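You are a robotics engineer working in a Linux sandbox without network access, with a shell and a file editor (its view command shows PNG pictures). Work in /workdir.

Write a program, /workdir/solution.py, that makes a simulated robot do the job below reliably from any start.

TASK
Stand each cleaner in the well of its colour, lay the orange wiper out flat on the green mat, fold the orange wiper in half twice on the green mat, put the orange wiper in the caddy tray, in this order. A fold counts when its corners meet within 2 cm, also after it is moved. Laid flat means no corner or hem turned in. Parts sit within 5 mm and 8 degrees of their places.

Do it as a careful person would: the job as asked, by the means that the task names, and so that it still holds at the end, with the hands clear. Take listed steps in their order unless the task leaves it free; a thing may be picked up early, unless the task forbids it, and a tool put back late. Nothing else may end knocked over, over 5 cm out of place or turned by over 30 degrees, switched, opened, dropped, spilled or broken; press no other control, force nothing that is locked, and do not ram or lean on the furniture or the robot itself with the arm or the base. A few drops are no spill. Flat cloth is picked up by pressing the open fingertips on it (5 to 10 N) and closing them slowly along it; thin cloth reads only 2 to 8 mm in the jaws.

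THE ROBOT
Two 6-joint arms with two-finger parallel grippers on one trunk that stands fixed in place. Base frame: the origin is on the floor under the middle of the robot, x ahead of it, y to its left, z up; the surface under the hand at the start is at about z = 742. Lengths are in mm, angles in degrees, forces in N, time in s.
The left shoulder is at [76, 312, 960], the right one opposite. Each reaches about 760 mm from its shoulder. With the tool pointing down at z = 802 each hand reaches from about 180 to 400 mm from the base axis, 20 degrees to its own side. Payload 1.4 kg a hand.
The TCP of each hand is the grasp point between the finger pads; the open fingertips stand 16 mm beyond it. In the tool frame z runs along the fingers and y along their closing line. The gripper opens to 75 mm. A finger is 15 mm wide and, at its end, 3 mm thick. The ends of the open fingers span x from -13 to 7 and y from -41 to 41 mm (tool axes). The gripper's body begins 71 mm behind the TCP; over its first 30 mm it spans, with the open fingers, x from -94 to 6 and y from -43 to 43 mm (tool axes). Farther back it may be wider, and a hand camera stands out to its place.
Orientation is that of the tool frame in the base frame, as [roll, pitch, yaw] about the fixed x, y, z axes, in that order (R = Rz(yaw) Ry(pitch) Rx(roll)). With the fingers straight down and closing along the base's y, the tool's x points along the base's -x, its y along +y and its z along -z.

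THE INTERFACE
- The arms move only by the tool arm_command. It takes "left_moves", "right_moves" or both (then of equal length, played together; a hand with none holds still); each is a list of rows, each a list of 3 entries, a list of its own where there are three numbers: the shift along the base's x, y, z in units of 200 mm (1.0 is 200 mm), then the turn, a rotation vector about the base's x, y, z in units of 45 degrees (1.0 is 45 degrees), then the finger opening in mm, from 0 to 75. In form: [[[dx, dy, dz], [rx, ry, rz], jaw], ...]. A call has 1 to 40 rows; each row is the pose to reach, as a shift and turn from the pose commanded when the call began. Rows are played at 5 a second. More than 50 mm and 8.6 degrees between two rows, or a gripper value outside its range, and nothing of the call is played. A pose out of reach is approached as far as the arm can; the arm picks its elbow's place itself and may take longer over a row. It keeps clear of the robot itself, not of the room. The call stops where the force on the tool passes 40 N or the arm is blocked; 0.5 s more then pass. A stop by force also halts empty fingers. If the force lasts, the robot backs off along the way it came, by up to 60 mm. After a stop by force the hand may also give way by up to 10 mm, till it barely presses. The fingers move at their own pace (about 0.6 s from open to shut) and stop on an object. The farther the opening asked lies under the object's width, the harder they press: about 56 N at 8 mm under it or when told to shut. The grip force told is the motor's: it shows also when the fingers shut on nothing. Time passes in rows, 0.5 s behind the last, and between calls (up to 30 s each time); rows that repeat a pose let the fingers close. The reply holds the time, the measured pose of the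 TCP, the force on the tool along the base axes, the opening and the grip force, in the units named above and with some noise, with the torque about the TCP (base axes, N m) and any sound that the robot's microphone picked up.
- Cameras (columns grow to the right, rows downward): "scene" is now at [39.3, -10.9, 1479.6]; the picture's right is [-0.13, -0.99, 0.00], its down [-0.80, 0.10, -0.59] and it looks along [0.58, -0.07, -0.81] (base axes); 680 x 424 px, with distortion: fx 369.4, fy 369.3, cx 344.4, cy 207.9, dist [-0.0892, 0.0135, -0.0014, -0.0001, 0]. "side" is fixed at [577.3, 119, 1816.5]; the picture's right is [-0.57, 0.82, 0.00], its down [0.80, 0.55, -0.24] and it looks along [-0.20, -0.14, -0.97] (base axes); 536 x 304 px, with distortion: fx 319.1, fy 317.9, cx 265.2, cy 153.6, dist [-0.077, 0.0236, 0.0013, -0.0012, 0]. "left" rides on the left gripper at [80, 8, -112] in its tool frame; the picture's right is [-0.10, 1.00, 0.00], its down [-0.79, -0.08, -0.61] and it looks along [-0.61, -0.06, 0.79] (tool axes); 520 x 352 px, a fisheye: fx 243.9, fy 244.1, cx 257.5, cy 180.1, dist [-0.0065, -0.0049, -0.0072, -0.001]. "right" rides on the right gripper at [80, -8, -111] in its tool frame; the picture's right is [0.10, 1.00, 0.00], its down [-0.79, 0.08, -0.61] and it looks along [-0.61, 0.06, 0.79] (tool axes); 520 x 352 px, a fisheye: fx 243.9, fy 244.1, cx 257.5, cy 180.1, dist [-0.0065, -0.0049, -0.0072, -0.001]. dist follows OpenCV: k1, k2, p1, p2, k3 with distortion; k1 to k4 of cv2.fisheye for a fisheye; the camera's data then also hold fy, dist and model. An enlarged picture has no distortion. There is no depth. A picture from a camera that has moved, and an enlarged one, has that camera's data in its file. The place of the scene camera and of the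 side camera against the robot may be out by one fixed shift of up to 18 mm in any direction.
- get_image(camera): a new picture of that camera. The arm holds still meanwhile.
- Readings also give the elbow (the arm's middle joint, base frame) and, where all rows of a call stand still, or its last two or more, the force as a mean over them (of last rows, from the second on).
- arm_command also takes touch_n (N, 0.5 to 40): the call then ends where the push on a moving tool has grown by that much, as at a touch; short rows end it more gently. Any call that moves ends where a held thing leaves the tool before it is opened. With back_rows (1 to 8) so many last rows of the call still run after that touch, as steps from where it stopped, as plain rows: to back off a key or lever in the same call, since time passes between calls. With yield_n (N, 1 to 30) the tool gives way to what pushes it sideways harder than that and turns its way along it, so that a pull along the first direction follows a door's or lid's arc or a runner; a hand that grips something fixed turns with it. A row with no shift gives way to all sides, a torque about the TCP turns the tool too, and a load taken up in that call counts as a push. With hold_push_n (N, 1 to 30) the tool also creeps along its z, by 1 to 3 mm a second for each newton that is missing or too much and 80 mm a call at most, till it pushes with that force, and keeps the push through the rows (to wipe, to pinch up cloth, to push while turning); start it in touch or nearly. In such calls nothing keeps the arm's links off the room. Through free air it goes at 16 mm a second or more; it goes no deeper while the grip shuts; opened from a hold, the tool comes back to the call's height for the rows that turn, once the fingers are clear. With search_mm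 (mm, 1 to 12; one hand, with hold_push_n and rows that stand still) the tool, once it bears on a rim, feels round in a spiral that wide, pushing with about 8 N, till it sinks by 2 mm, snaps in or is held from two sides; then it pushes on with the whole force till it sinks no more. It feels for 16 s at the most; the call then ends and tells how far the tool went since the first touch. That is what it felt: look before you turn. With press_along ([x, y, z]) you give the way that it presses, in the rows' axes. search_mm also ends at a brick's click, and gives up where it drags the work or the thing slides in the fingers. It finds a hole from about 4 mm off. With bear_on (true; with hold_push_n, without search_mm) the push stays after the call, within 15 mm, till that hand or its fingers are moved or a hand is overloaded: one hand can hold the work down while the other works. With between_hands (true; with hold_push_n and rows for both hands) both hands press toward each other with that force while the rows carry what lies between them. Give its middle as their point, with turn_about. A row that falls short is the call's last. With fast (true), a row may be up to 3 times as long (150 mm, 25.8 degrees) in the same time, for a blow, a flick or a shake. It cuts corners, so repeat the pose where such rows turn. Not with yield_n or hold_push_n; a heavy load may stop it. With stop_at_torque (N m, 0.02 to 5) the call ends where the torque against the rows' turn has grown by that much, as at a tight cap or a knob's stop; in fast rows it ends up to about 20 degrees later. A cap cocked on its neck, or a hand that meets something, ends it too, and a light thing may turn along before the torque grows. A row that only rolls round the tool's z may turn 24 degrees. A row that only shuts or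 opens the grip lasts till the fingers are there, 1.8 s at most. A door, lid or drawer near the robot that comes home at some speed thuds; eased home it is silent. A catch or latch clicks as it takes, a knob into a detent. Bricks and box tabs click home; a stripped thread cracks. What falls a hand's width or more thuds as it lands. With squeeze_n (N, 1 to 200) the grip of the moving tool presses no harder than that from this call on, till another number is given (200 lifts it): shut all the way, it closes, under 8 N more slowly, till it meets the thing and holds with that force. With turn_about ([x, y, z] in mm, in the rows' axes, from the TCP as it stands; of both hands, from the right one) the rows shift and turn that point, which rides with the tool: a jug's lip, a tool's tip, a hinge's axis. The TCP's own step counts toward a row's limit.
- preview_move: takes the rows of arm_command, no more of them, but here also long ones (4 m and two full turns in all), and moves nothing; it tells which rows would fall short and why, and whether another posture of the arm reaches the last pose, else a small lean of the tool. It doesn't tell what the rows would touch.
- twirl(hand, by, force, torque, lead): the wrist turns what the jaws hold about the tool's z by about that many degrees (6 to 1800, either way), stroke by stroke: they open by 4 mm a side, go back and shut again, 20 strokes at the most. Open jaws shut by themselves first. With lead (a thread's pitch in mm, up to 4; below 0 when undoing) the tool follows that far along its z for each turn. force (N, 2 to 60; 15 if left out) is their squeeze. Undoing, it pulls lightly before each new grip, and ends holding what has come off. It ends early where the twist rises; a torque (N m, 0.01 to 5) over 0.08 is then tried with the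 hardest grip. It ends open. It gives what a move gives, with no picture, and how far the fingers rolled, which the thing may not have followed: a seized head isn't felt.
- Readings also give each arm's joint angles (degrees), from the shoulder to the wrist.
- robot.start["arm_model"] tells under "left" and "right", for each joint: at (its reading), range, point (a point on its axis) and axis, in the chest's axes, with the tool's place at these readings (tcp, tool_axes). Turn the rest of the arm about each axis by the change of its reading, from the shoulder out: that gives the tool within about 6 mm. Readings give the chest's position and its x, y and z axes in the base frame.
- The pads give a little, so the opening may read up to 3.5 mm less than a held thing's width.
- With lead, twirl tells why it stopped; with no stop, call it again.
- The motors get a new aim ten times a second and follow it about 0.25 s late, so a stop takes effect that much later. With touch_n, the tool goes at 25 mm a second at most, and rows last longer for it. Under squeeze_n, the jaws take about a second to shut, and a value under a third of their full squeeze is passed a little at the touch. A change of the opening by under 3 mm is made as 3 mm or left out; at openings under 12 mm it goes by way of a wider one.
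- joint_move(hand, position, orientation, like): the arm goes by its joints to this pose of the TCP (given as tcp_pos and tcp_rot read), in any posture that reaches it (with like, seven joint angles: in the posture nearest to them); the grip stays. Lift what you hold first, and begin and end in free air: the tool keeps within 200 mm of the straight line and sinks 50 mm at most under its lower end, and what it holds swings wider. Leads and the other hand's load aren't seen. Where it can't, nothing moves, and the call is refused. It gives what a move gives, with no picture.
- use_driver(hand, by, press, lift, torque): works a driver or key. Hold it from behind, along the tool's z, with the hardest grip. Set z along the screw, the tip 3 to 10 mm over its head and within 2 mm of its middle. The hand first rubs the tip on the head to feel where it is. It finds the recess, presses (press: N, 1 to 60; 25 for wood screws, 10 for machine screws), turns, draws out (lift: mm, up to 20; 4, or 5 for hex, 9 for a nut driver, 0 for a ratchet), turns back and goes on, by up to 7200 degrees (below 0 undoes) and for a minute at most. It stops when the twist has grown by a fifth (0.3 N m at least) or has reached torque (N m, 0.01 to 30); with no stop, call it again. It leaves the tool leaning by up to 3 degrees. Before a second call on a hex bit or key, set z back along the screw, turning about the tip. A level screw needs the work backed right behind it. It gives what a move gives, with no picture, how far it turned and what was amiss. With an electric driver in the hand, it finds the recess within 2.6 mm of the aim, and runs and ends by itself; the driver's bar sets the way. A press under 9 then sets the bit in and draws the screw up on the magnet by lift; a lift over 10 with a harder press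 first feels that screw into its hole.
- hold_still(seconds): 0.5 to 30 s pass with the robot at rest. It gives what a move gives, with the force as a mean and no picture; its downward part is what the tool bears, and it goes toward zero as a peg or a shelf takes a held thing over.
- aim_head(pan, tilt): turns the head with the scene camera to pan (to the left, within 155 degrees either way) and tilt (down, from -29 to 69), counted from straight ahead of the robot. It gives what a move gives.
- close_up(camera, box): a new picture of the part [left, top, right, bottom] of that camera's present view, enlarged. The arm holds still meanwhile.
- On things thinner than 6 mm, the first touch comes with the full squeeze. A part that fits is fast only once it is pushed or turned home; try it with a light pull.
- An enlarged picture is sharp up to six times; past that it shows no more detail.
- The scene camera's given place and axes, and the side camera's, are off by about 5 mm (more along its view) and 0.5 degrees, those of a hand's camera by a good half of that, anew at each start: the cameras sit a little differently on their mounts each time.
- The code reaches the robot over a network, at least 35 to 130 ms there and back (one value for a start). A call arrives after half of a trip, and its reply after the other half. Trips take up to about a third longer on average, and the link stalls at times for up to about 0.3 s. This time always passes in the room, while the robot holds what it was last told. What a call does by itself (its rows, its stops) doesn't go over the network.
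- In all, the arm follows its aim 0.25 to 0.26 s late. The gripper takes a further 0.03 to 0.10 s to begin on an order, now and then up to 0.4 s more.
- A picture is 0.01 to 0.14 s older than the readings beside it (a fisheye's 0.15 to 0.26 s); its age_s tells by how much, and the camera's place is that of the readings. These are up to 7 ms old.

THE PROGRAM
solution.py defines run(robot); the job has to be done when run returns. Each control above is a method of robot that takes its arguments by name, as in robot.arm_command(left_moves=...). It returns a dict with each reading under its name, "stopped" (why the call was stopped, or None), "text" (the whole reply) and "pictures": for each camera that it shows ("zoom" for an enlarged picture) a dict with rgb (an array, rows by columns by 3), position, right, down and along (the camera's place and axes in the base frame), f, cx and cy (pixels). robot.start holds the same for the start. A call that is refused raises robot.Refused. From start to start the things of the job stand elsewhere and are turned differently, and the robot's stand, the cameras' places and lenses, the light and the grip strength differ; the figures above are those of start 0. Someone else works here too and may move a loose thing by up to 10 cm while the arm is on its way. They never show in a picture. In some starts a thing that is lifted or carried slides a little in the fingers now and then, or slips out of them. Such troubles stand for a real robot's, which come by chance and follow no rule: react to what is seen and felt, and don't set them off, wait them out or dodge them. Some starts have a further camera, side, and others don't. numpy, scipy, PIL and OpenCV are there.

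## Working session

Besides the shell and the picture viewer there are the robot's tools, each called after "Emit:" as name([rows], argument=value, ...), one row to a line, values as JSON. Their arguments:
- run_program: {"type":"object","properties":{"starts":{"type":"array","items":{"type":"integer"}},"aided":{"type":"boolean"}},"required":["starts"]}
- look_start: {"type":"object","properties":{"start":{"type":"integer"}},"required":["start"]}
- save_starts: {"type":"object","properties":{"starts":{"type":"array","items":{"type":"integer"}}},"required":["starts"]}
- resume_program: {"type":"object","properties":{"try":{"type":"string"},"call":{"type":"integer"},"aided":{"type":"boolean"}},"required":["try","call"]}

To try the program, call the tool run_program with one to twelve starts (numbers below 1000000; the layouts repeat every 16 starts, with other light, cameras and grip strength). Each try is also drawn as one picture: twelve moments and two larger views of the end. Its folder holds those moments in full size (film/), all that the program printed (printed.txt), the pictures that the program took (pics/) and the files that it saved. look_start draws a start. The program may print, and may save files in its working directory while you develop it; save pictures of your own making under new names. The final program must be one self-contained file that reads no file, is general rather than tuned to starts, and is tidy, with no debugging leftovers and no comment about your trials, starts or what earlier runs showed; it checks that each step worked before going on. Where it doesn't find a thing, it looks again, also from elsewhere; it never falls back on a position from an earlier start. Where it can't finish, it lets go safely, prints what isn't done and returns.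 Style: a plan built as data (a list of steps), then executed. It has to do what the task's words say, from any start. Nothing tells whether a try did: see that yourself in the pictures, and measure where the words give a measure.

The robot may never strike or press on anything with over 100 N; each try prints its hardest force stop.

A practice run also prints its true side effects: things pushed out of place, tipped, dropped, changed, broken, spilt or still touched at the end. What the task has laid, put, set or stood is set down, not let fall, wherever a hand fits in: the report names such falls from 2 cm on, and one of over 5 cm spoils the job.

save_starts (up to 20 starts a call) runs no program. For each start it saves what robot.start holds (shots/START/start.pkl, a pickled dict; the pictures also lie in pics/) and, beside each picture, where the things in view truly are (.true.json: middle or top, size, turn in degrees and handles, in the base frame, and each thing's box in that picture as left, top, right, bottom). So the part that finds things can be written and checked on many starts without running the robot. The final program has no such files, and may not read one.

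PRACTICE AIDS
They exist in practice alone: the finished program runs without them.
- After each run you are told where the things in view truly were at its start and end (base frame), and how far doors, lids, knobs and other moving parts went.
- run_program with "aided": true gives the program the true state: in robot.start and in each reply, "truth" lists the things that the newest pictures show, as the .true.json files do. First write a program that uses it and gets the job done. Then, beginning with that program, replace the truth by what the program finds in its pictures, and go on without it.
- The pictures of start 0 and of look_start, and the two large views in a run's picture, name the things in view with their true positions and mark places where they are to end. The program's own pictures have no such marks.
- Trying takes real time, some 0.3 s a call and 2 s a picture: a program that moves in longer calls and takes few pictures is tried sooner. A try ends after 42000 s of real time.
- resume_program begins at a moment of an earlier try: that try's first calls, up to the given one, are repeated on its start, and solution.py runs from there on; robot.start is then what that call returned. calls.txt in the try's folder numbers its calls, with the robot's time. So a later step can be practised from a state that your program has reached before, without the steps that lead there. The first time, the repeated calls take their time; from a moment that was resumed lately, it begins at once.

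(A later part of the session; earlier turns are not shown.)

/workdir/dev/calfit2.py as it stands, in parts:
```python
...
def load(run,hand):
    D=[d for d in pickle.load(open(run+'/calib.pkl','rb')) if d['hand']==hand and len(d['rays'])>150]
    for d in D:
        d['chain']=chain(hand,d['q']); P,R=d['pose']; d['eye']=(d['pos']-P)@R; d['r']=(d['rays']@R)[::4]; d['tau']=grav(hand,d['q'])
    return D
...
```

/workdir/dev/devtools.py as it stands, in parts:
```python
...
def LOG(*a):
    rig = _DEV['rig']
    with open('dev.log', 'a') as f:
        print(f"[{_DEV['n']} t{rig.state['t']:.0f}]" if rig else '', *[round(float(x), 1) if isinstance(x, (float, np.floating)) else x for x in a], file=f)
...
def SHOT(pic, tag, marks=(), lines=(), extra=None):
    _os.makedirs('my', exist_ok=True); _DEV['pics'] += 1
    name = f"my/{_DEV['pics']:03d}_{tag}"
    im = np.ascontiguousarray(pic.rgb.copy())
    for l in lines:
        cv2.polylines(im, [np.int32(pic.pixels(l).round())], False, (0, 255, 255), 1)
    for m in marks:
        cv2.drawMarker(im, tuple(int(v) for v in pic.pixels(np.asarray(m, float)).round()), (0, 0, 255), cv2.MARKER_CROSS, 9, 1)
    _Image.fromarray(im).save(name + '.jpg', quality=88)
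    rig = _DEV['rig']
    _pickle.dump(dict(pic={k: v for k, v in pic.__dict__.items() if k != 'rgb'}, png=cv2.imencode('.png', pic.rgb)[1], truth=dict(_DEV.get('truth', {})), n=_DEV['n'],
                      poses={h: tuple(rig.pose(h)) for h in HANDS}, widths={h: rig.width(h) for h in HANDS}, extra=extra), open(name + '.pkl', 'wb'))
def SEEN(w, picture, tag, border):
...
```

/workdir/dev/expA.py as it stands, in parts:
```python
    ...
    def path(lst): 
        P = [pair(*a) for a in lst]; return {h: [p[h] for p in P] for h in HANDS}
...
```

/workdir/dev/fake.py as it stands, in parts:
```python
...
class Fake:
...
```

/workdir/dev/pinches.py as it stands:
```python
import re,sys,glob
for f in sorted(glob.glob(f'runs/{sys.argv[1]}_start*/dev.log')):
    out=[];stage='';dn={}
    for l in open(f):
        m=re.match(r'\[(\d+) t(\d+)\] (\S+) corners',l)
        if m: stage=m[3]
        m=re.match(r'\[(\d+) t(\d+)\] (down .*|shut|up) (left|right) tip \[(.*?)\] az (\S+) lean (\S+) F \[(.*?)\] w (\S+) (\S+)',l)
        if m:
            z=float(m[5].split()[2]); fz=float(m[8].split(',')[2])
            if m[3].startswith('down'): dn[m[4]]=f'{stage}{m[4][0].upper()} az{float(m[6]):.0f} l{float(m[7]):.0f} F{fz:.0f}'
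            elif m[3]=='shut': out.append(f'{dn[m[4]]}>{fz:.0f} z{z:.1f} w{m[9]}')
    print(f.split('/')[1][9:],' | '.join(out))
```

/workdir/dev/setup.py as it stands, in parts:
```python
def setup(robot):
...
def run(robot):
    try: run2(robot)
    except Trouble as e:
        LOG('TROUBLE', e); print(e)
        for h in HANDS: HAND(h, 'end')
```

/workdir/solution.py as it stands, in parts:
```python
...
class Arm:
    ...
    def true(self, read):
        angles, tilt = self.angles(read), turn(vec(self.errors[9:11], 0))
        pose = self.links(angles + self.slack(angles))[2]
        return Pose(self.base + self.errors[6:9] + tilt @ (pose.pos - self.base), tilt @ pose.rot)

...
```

Emit:
run_program(starts=[0,1,2,4,8,11], aided=true)

```text
start 0: the program crashed; ended at 18 s after 15 calls; force stops 0; side effects: none; picture: runs/009_start0/film.png
truly, at the start (base frame, mm): contact cleaner can middle [615.0, 213.0, 802.0], turned 18.0 degrees; alcohol bottle middle [652.0, 84.0, 790.0], turned 108.0 degrees; swab tube middle [548.0, 140.0, 785.0], turned -62.0 degrees; grease pen middle [538.0, 192.0, 795.0], turned -80.0 degrees; orange wiper middle [439.0, -210.0, 762.0], its own corners [[526.0, -153.0, 743.0], [497.0, -240.0, 743.0], [386.0, -220.0, 743.0], [422.0, -128.0, 752.0]], 26% lying open; green mat top [410.0, -145.0, 742.0], turned 90.0 degrees; caddy tray top [344.0, 180.0, 744.0], turned 90.0 degrees; blue lead middle [344.0, 483.0, 743.0]; black lead middle [344.0, 381.0, 743.0]; brown lead middle [344.0, 585.0, 743.0]; blue plug middle [472.0, 459.0, 746.0], turned -90.0 degrees; blue plug middle [472.0, 507.0, 746.0], turned -90.0 degrees; black plug middle [472.0, 405.0, 746.0], turned -90.0 degrees; brown plug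 middle [472.0, 561.0, 746.0], turned -90.0 degrees; black plug middle [472.0, 357.0, 746.0], turned -90.0 degrees; brown plug middle [472.0, 609.0, 746.0], turned -90.0 degrees
truly, at the end (base frame, mm): contact cleaner can middle [615.0, 213.0, 802.0], turned 18.0 degrees; alcohol bottle middle [652.0, 84.0, 790.0], turned 108.0 degrees; swab tube middle [548.0, 140.0, 785.0], turned -62.0 degrees; grease pen middle [538.0, 192.0, 795.0], turned -80.0 degrees; orange wiper middle [439.0, -210.0, 762.0], its own corners [[526.0, -153.0, 743.0], [497.0, -240.0, 743.0], [386.0, -220.0, 743.0], [422.0, -128.0, 752.0]], 26% lying open; green mat top [410.0, -145.0, 742.0], turned 90.0 degrees; caddy tray top [344.0, 180.0, 744.0], turned 90.0 degrees; blue work t-shirt middle [424.0, -666.0, 786.0], its own corners (two of the hem, then the upper outer ends) [[523.0, -709.0, 742.0], [490.0, -690.0, 741.0], [521.0, -626.0, 770.0], [520.0, -640.0, 744.0]], the middle of its top edge [365.0, -645.0, 819.0], 12% lying open; cleaning caddy middle [375.0, 180.0, 759.0], turned -90.0 degrees
Traceback (most recent call last):
  File "solution.py", line 785, in run
    try: run2(robot)
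         ~~~~^^^^^^^
  File "solution.py", line 826, in run2
    rig, bench, w = setup(robot); X = lambda x: x - bench.mat[0]; rng = np.random.default_rng(START); h = 'right'
                    ~~~~~^^^^^^^
  File "solution.py", line 773, in setup
    for h in HANDS: bench.true_arm(h)
                    ~~~~~~~~~~~~~~^^^
  File "solution.py", line 606, in true_arm
    KEEP('calib_' + hand, dict(views=views, brightness=brightness, picture=picture.__dict__, ends=ends, seen=seen, mat=self.mat, yaw=self.mat_yaw))
    ~~~~^^^^^^^^^^^^^^^^^^^^^^^^^^^^^^^^^^^^^^^^^^^^^^^^^^^^^^^^^^^^^^^^^^^^^^^^^^^^^^^^^^^^^^^^^^^^^^^^^^^^^^^^^^^^^^^^^^^^^^^^^^^^^^^^^^^^^^^^^^^
  File "solution.py", line 748, in KEEP
    def KEEP(name, data): _pickle.dump(data, open(name + '.pkl', 'wb'))
                          ~~~~~~~~~~~~^^^^^^^^^^^^^^^^^^^^^^^^^^^^^^^^^
_pickle.PicklingError: Can't pickle <class '<run_path>.Pose'>: import of module '<run_path>' failed

start 1: the program crashed; ended at 18 s after 15 calls; force stops 0; side effects: none; picture: runs/009_start1/film.png
truly, at the start (base frame, mm): contact cleaner can middle [619.0, -45.0, 802.0], turned 47.0 degrees; alcohol bottle middle [634.0, 82.0, 790.0], turned 151.0 degrees; swab tube middle [627.0, -135.0, 785.0], turned 178.0 degrees; grease pen middle [486.0, 128.0, 795.0], turned -60.0 degrees; orange wiper middle [339.0, -208.0, 759.0], its own corners [[448.0, -200.0, 746.0], [380.0, -253.0, 743.0], [254.0, -195.0, 745.0], [343.0, -118.0, 757.0]], 27% lying open; green mat top [360.0, -245.0, 742.0], turned 90.0 degrees; caddy tray top [294.0, 80.0, 744.0], turned 90.0 degrees; blue lead middle [294.0, 383.0, 743.0]; brown lead middle [294.0, 485.0, 743.0]; blue plug middle [422.0, 407.0, 746.0], turned -90.0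 degrees; brown plug middle [422.0, 461.0, 746.0], turned -90.0 degrees; black lead middle [294.0, 281.0, 743.0]; blue plug middle [422.0, 359.0, 746.0], turned -90.0 degrees; brown plug middle [422.0, 509.0, 746.0], turned -90.0 degrees; black plug middle [422.0, 305.0, 746.0], turned -90.0 degrees; black plug middle [422.0, 257.0, 746.0], turned -90.0 degrees
truly, at the end (base frame, mm): contact cleaner can middle [619.0, -45.0, 802.0], turned 47.0 degrees; alcohol bottle middle [634.0, 82.0, 790.0], turned 151.0 degrees; swab tube middle [627.0, -135.0, 785.0], turned 178.0 degrees; grease pen middle [486.0, 128.0, 795.0], turned -60.0 degrees; orange wiper middle [339.0, -208.0, 759.0], its own corners [[448.0, -200.0, 746.0], [380.0, -253.0, 743.0], [254.0, -195.0, 745.0], [343.0, -118.0, 757.0]], 27% lying open; green mat top [360.0, -245.0, 742.0], turned 90.0 degrees; caddy tray top [294.0, 80.0, 744.0], turned 90.0 degrees; cleaning caddy middle [325.0, 80.0, 759.0], turned -90.0 degrees; blue work t-shirt middle [374.0, -766.0, 786.0], its own corners (two of the hem, then the upper outer ends) [[472.0, -809.0, 742.0], [440.0, -790.0, 741.0], [470.0, -726.0, 770.0], [470.0, -741.0, 744.0]], the middle of its top edge [315.0, -745.0, 819.0], 12% lying open
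Traceback (most recent call last):
  File "solution.py", line 785, in run
    try: run2(robot)
         ~~~~^^^^^^^
  File "solution.py", line 826, in run2
    rig, bench, w = setup(robot); X = lambda x: x - bench.mat[0]; rng = np.random.default_rng(START); h = 'right'
                    ~~~~~^^^^^^^
  File "solution.py", line 773, in setup
    for h in HANDS: bench.true_arm(h)
                    ~~~~~~~~~~~~~~^^^
  File "solution.py", line 606, in true_arm
    KEEP('calib_' + hand, dict(views=views, brightness=brightness, picture=picture.__dict__, ends=ends, seen=seen, mat=self.mat, yaw=self.mat_yaw))
    ~~~~^^^^^^^^^^^^^^^^^^^^^^^^^^^^^^^^^^^^^^^^^^^^^^^^^^^^^^^^^^^^^^^^^^^^^^^^^^^^^^^^^^^^^^^^^^^^^^^^^^^^^^^^^^^^^^^^^^^^^^^^^^^^^^^^^^^^^^^^^^^
  File "solution.py", line 748, in KEEP
    def KEEP(name, data): _pickle.dump(data, open(name + '.pkl', 'wb'))
                          ~~~~~~~~~~~~^^^^^^^^^^^^^^^^^^^^^^^^^^^^^^^^^
_pickle.PicklingError: Can't pickle <class '<run_path>.Pose'>: import of module '<run_path>' failed

start 2: the program crashed; ended at 18 s after 15 calls; force stops 0; side effects: none; picture: runs/009_start2/film.png
truly, at the start (base frame, mm): contact cleaner can middle [621.0, 71.0, 802.0], turned 49.0 degrees; alcohol bottle middle [662.0, -186.0, 790.0], turned -121.0 degrees; swab tube middle [610.0, -21.0, 785.0], turned -82.0 degrees; grease pen middle [540.0, 108.0, 795.0], turned -113.0 degrees; orange wiper middle [430.0, -224.0, 759.0], its own corners [[546.0, -219.0, 745.0], [480.0, -278.0, 743.0], [341.0, -205.0, 744.0], [394.0, -110.0, 752.0]], 30% lying open; green mat top [410.0, -245.0, 742.0], turned 90.0 degrees; caddy tray top [344.0, 80.0, 744.0], turned 90.0 degrees; blue lead middle [344.0, 383.0, 743.0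]; brown lead middle [344.0, 485.0, 743.0]; black lead middle [344.0, 281.0, 743.0]; blue plug middle [472.0, 407.0, 746.0], turned -90.0 degrees; brown plug middle [472.0, 461.0, 746.0], turned -90.0 degrees; blue plug middle [472.0, 359.0, 746.0], turned -90.0 degrees; brown plug middle [472.0, 509.0, 746.0], turned -90.0 degrees; black plug middle [472.0, 305.0, 746.0], turned -90.0 degrees; black plug middle [472.0, 257.0, 746.0], turned -90.0 degrees
truly, at the end (base frame, mm): contact cleaner can middle [621.0, 71.0, 802.0], turned 49.0 degrees; alcohol bottle middle [662.0, -186.0, 790.0], turned -121.0 degrees; swab tube middle [610.0, -21.0, 785.0], turned -82.0 degrees; grease pen middle [540.0, 108.0, 795.0], turned -113.0 degrees; orange wiper middle [430.0, -224.0, 759.0], its own corners [[546.0, -219.0, 745.0], [480.0, -278.0, 743.0], [341.0, -205.0, 744.0], [394.0, -110.0, 752.0]], 30% lying open; green mat top [410.0, -245.0, 742.0], turned 90.0 degrees; caddy tray top [344.0, 80.0, 744.0], turned 90.0 degrees; cleaning caddy middle [375.0, 80.0, 759.0], turned -90.0 degrees; blue work t-shirt middle [424.0, -766.0, 786.0], its own corners (two of the hem, then the upper outer ends) [[522.0, -809.0, 742.0], [490.0, -790.0, 741.0], [520.0, -726.0, 770.0], [520.0, -741.0, 744.0]], the middle of its top edge [365.0, -745.0, 819.0], 12% lying open
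Traceback (most recent call last):
  File "solution.py", line 785, in run
    try: run2(robot)
         ~~~~^^^^^^^
  File "solution.py", line 826, in run2
    rig, bench, w = setup(robot); X = lambda x: x - bench.mat[0]; rng = np.random.default_rng(START); h = 'right'
                    ~~~~~^^^^^^^
  File "solution.py", line 773, in setup
    for h in HANDS: bench.true_arm(h)
                    ~~~~~~~~~~~~~~^^^
  File "solution.py", line 606, in true_arm
    KEEP('calib_' + hand, dict(views=views, brightness=brightness, picture=picture.__dict__, ends=ends, seen=seen, mat=self.mat, yaw=self.mat_yaw))
    ~~~~^^^^^^^^^^^^^^^^^^^^^^^^^^^^^^^^^^^^^^^^^^^^^^^^^^^^^^^^^^^^^^^^^^^^^^^^^^^^^^^^^^^^^^^^^^^^^^^^^^^^^^^^^^^^^^^^^^^^^^^^^^^^^^^^^^^^^^^^^^^
  File "solution.py", line 748, in KEEP
    def KEEP(name, data): _pickle.dump(data, open(name + '.pkl', 'wb'))
                          ~~~~~~~~~~~~^^^^^^^^^^^^^^^^^^^^^^^^^^^^^^^^^
_pickle.PicklingError: Can't pickle <class '<run_path>.Pose'>: import of module '<run_path>' failed

start 4: the program crashed; ended at 18 s after 15 calls; force stops 0; side effects: none; picture: runs/009_start4/film.png
truly, at the start (base frame, mm): contact cleaner can middle [597.0, 49.0, 802.0], turned 171.0 degrees; alcohol bottle middle [563.0, 124.0, 790.0], turned -55.0 degrees; swab tube middle [652.0, 206.0, 785.0], turned 133.0 degrees; grease pen middle [546.0, 229.0, 795.0], turned -71.0 degrees; orange wiper middle [374.0, -259.0, 764.0], its own corners [[440.0, -171.0, 743.0], [433.0, -275.0, 743.0], [349.0, -303.0, 743.0], [384.0, -199.0, 774.0]], 25% lying open; green mat top [360.0, -195.0, 742.0], turned 90.0 degrees; caddy tray top [294.0, 130.0, 744.0], turned 90.0 degrees; blue lead middle [294.0, 433.0, 743.0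]; brown lead middle [294.0, 535.0, 743.0]; black lead middle [294.0, 331.0, 743.0]; blue plug middle [422.0, 457.0, 746.0], turned -90.0 degrees; blue plug middle [422.0, 409.0, 746.0], turned -90.0 degrees; brown plug middle [422.0, 511.0, 746.0], turned -90.0 degrees; black plug middle [422.0, 355.0, 746.0], turned -90.0 degrees; brown plug middle [422.0, 559.0, 746.0], turned -90.0 degrees; black plug middle [422.0, 307.0, 746.0], turned -90.0 degrees
truly, at the end (base frame, mm): contact cleaner can middle [597.0, 49.0, 802.0], turned 171.0 degrees; alcohol bottle middle [563.0, 124.0, 790.0], turned -55.0 degrees; swab tube middle [652.0, 206.0, 785.0], turned 133.0 degrees; grease pen middle [546.0, 229.0, 795.0], turned -71.0 degrees; orange wiper middle [374.0, -259.0, 764.0], its own corners [[440.0, -171.0, 743.0], [433.0, -275.0, 743.0], [349.0, -303.0, 743.0], [384.0, -199.0, 774.0]], 25% lying open; green mat top [360.0, -195.0, 742.0], turned 90.0 degrees; caddy tray top [294.0, 130.0, 744.0], turned 90.0 degrees; blue work t-shirt middle [374.0, -716.0, 786.0], its own corners (two of the hem, then the upper outer ends) [[472.0, -759.0, 742.0], [440.0, -740.0, 741.0], [470.0, -676.0, 770.0], [470.0, -691.0, 744.0]], the middle of its top edge [315.0, -695.0, 819.0], 12% lying open; cleaning caddy middle [325.0, 130.0, 759.0], turned -90.0 degrees
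Traceback (most recent call last):
  File "solution.py", line 785, in run
    try: run2(robot)
         ~~~~^^^^^^^
  File "solution.py", line 826, in run2
    rig, bench, w = setup(robot); X = lambda x: x - bench.mat[0]; rng = np.random.default_rng(START); h = 'right'
                    ~~~~~^^^^^^^
  File "solution.py", line 773, in setup
    for h in HANDS: bench.true_arm(h)
                    ~~~~~~~~~~~~~~^^^
  File "solution.py", line 606, in true_arm
    KEEP('calib_' + hand, dict(views=views, brightness=brightness, picture=picture.__dict__, ends=ends, seen=seen, mat=self.mat, yaw=self.mat_yaw))
    ~~~~^^^^^^^^^^^^^^^^^^^^^^^^^^^^^^^^^^^^^^^^^^^^^^^^^^^^^^^^^^^^^^^^^^^^^^^^^^^^^^^^^^^^^^^^^^^^^^^^^^^^^^^^^^^^^^^^^^^^^^^^^^^^^^^^^^^^^^^^^^^
  File "solution.py", line 748, in KEEP
    def KEEP(name, data): _pickle.dump(data, open(name + '.pkl', 'wb'))
                          ~~~~~~~~~~~~^^^^^^^^^^^^^^^^^^^^^^^^^^^^^^^^^
_pickle.PicklingError: Can't pickle <class '<run_path>.Pose'>: import of module '<run_path>' failed

start 8: the program crashed; ended at 18 s after 15 calls; force stops 0; side effects: none; picture: runs/009_start8/film.png
truly, at the start (base frame, mm): contact cleaner can middle [688.0, 130.0, 802.0], turned 134.0 degrees; alcohol bottle middle [607.0, 212.0, 790.0], turned -26.0 degrees; swab tube middle [502.0, 162.0, 785.0], turned -116.0 degrees; grease pen middle [617.0, 310.0, 795.0], turned -88.0 degrees; orange wiper middle [334.0, -63.0, 764.0], its own corners [[382.0, 26.0, 750.0], [389.0, -71.0, 743.0], [308.0, -124.0, 743.0], [319.0, 15.0, 789.0]], 21% lying open; green mat top [360.0, -95.0, 742.0], turned 90.0 degrees; caddy tray top [294.0, 230.0, 744.0], turned 90.0 degrees; cleaning caddy middle [325.0, 230.0, 759.0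], turned -90.0 degrees; black plug middle [422.0, 407.0, 746.0], turned -90.0 degrees; black lead middle [294.0, 431.0, 743.0]; black plug middle [422.0, 455.0, 746.0], turned -90.0 degrees; blue plug middle [422.0, 509.0, 746.0], turned -90.0 degrees; blue lead middle [294.0, 533.0, 743.0]; blue plug middle [422.0, 557.0, 746.0], turned -90.0 degrees; brown plug middle [422.0, 611.0, 746.0], turned -90.0 degrees; brown lead middle [294.0, 635.0, 743.0]
truly, at the end (base frame, mm): contact cleaner can middle [688.0, 130.0, 802.0], turned 134.0 degrees; alcohol bottle middle [607.0, 212.0, 790.0], turned -26.0 degrees; swab tube middle [502.0, 162.0, 785.0], turned -116.0 degrees; grease pen middle [617.0, 310.0, 795.0], turned -88.0 degrees; orange wiper middle [334.0, -63.0, 764.0], its own corners [[382.0, 26.0, 750.0], [389.0, -71.0, 743.0], [308.0, -124.0, 743.0], [319.0, 15.0, 789.0]], 21% lying open; green mat top [360.0, -95.0, 742.0], turned 90.0 degrees; caddy tray top [294.0, 230.0, 744.0], turned 90.0 degrees; blue work t-shirt middle [374.0, -616.0, 786.0], its own corners (two of the hem, then the upper outer ends) [[472.0, -659.0, 742.0], [440.0, -640.0, 741.0], [471.0, -576.0, 770.0], [470.0, -591.0, 744.0]], the middle of its top edge [315.0, -595.0, 819.0], 12% lying open; cleaning caddy middle [325.0, 230.0, 759.0], turned -90.0 degrees
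Traceback (most recent call last):
  File "solution.py", line 785, in run
    try: run2(robot)
         ~~~~^^^^^^^
  File "solution.py", line 826, in run2
    rig, bench, w = setup(robot); X = lambda x: x - bench.mat[0]; rng = np.random.default_rng(START); h = 'right'
                    ~~~~~^^^^^^^
  File "solution.py", line 773, in setup
    for h in HANDS: bench.true_arm(h)
                    ~~~~~~~~~~~~~~^^^
  File "solution.py", line 606, in true_arm
    KEEP('calib_' + hand, dict(views=views, brightness=brightness, picture=picture.__dict__, ends=ends, seen=seen, mat=self.mat, yaw=self.mat_yaw))
    ~~~~^^^^^^^^^^^^^^^^^^^^^^^^^^^^^^^^^^^^^^^^^^^^^^^^^^^^^^^^^^^^^^^^^^^^^^^^^^^^^^^^^^^^^^^^^^^^^^^^^^^^^^^^^^^^^^^^^^^^^^^^^^^^^^^^^^^^^^^^^^^
  File "solution.py", line 748, in KEEP
    def KEEP(name, data): _pickle.dump(data, open(name + '.pkl', 'wb'))
                          ~~~~~~~~~~~~^^^^^^^^^^^^^^^^^^^^^^^^^^^^^^^^^
_pickle.PicklingError: Can't pickle <class '<run_path>.Pose'>: import of module '<run_path>' failed

start 11: the program crashed; ended at 18 s after 15 calls; force stops 0; side effects: none; picture: runs/009_start11/film.png
truly, at the start (base frame, mm): contact cleaner can middle [611.0, 264.0, 802.0], turned -97.0 degrees; alcohol bottle middle [505.0, 226.0, 790.0], turned -3.0 degrees; swab tube middle [613.0, 140.0, 785.0], turned 56.0 degrees; grease pen middle [596.0, 347.0, 795.0], turned -112.0 degrees; orange wiper middle [417.0, -51.0, 760.0], its own corners [[508.0, -3.0, 756.0], [471.0, -87.0, 743.0], [354.0, -55.0, 743.0], [382.0, 34.0, 744.0]], 23% lying open; green mat top [360.0, -45.0, 742.0], turned 90.0 degrees; caddy tray top [294.0, 280.0, 744.0], turned 90.0 degrees; black lead middle [294.0, 481.0, 743.0];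 blue lead middle [294.0, 583.0, 743.0]; brown lead middle [294.0, 685.0, 743.0]; black plug middle [422.0, 505.0, 746.0], turned -90.0 degrees; blue plug middle [422.0, 559.0, 746.0], turned -90.0 degrees; black plug middle [422.0, 457.0, 746.0], turned -90.0 degrees; blue plug middle [422.0, 607.0, 746.0], turned -90.0 degrees; brown plug middle [422.0, 661.0, 746.0], turned -90.0 degrees; cleaning caddy middle [325.0, 280.0, 759.0], turned -90.0 degrees
truly, at the end (base frame, mm): contact cleaner can middle [611.0, 264.0, 802.0], turned -97.0 degrees; alcohol bottle middle [505.0, 226.0, 790.0], turned -3.0 degrees; swab tube middle [613.0, 140.0, 785.0], turned 56.0 degrees; grease pen middle [596.0, 347.0, 795.0], turned -112.0 degrees; orange wiper middle [417.0, -51.0, 760.0], its own corners [[508.0, -3.0, 756.0], [471.0, -87.0, 743.0], [354.0, -55.0, 743.0], [382.0, 34.0, 744.0]], 23% lying open; green mat top [360.0, -45.0, 742.0], turned 90.0 degrees; caddy tray top [294.0, 280.0, 744.0], turned 90.0 degrees; blue work t-shirt middle [374.0, -566.0, 786.0], its own corners (two of the hem, then the upper outer ends) [[472.0, -609.0, 742.0], [440.0, -590.0, 741.0], [470.0, -526.0, 770.0], [470.0, -541.0, 744.0]], the middle of its top edge [315.0, -545.0, 819.0], 12% lying open; cleaning caddy middle [325.0, 280.0, 759.0], turned -90.0 degrees
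Traceback (most recent call last):
  File "solution.py", line 785, in run
    try: run2(robot)
         ~~~~^^^^^^^
  File "solution.py", line 826, in run2
    rig, bench, w = setup(robot); X = lambda x: x - bench.mat[0]; rng = np.random.default_rng(START); h = 'right'
                    ~~~~~^^^^^^^
  File "solution.py", line 773, in setup
    for h in HANDS: bench.true_arm(h)
                    ~~~~~~~~~~~~~~^^^
  File "solution.py", line 606, in true_arm
    KEEP('calib_' + hand, dict(views=views, brightness=brightness, picture=picture.__dict__, ends=ends, seen=seen, mat=self.mat, yaw=self.mat_yaw))
    ~~~~^^^^^^^^^^^^^^^^^^^^^^^^^^^^^^^^^^^^^^^^^^^^^^^^^^^^^^^^^^^^^^^^^^^^^^^^^^^^^^^^^^^^^^^^^^^^^^^^^^^^^^^^^^^^^^^^^^^^^^^^^^^^^^^^^^^^^^^^^^^
  File "solution.py", line 748, in KEEP
    def KEEP(name, data): _pickle.dump(data, open(name + '.pkl', 'wb'))
                          ~~~~~~~~~~~~^^^^^^^^^^^^^^^^^^^^^^^^^^^^^^^^^
_pickle.PicklingError: Can't pickle <class '<run_path>.Pose'>: import of module '<run_path>' failed
```

```bash
cd /workdir; grep -h errors runs/009*/dev.log; for s in 0 1 2 4 8 11; do echo == $s; grep -E "TRIAL|TROUBLE" runs/009_start$s/dev.log | sed 's/^\[[^]]*\] TRIAL//; s/push/p/; s/rows/r/; s/inset/in/; s/False/-/; s/True/S/; s/  */ /g; s/Fz [^ ]*//'; done
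```

```text
== 0
== 1
== 2
== 4
== 8
== 11
```

```bash
cd /workdir && python3 - <<'EOF'
s=open('dev/devtools.py').read()
s=s.replace("def KEEP(name, data): _pickle.dump(data, open(name + '.pkl', 'wb'))","""def _plain(x):
    if isinstance(x, dict): return {k: _plain(v) for k, v in x.items()}
    if isinstance(x, (list, tuple)): return [_plain(v) for v in x]
    if isinstance(x, Picture): return _plain(x.__dict__)
    return x
def KEEP(name, data): _pickle.dump(_plain(data), open(name + '.pkl', 'wb'))""").replace("extra=extra), open","extra=_plain(extra)), open")
open('dev/devtools.py','w').write(s)
s=open('dev/setup.py').read()
s+='''    except Exception:
        import traceback; LOG('CRASH', traceback.format_exc()); print('CRASH')
'''
s=s.replace("LOG('TROUBLE', e); print(e)","LOG('TROUBLE', e)")
open('dev/setup.py','w').write(s)
EOF
./build.sh dev/devtools.py dev/setup.py dev/common.py dev/expD.py; cd /tmp/dry; cat > t2.py <<'EOF'
import sys,runpy,pickle,json; sys.path[:0]=['/workdir','/workdir/dev']
from fake import Fake
G=runpy.run_path('/workdir/solution.py'); r=Fake(11); j=json.load(open('/workdir/shots/11/pics/000_scene.true.json')); r.start['truth']=j if isinstance(j,list) else j['things']
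g=G['run'].__globals__; B=g['Bench']; ta=B.true_arm
def t(self,h):
    try: ta(self,h)
    except g['Trouble']: pass
    self.rig.arms[h].errors=g['Arm'].USUAL_ERRORS
B.true_arm=t; G['run'](r)
EOF
python3 t2.py; tail -4 dev.log | cut -c1-200; rm dev.log
```

```text
[29 t31] heap corners [[508, -3, 756], [471, -87, 743], [354, -55, 743], [382, 34, 744]] top 792.0 open 0.23 area 0.48
[29 t31] TROUBLE the right hand cannot reach [723. 844.]
[29 t31] end left tip [375.3   0.6 950. ] az -108.9 lean 2.5 F [1.0, 0.0, 0.6] w 75.0 0.0
[29 t31] end right tip [ 319.6 -493.7  943. ] az 6.1 lean 1.2 F [0.2, -0.5, -0.5] w 75.0 0.1
```

```bash
cd /workdir && ls src dev runs && wc -l src/*.py dev/*.py
```

```text
dev:
__pycache__
calfit.py
calfit2.py
calfit3.py
calfit4.py
common.py
devtools.py
expA.py
expB.py
expC.py
expD.py
fake.py
gm.py
lib0.py
pinches.py
poseerr.py
setup.py
sol.py
strip.py

runs:
002_start0
003_start0
003_start16
004_start0
006_start0
006_start11
006_start2
006_start6
007_start0
007_start2
007_start27
007_start6
008_start0
008_start1
008_start11
008_start14
008_start2
008_start3
008_start4
008_start5
008_start6
008_start7
008_start8
008_start9
009_start0
009_start1
009_start11
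009_start2
009_start4
009_start8

src:
10_geometry.py
20_rig.py
30_vision.py
40_bench.py
60_cloth.py
   234 src/10_geometry.py
   184 src/20_rig.py
    76 src/30_vision.py
   128 src/40_bench.py
    88 src/60_cloth.py
    18 dev/calfit.py
    50 dev/calfit2.py
    46 dev/calfit3.py
    21 dev/calfit4.py
    32 dev/common.py
    56 dev/devtools.py
    74 dev/expA.py
    23 dev/expB.py
    44 dev/expC.py
    36 dev/expD.py
    21 dev/fake.py
    19 dev/gm.py
    89 dev/lib0.py
    12 dev/pinches.py
    44 dev/poseerr.py
    29 dev/setup.py
   710 dev/sol.py
    25 dev/strip.py
  2059 total
```

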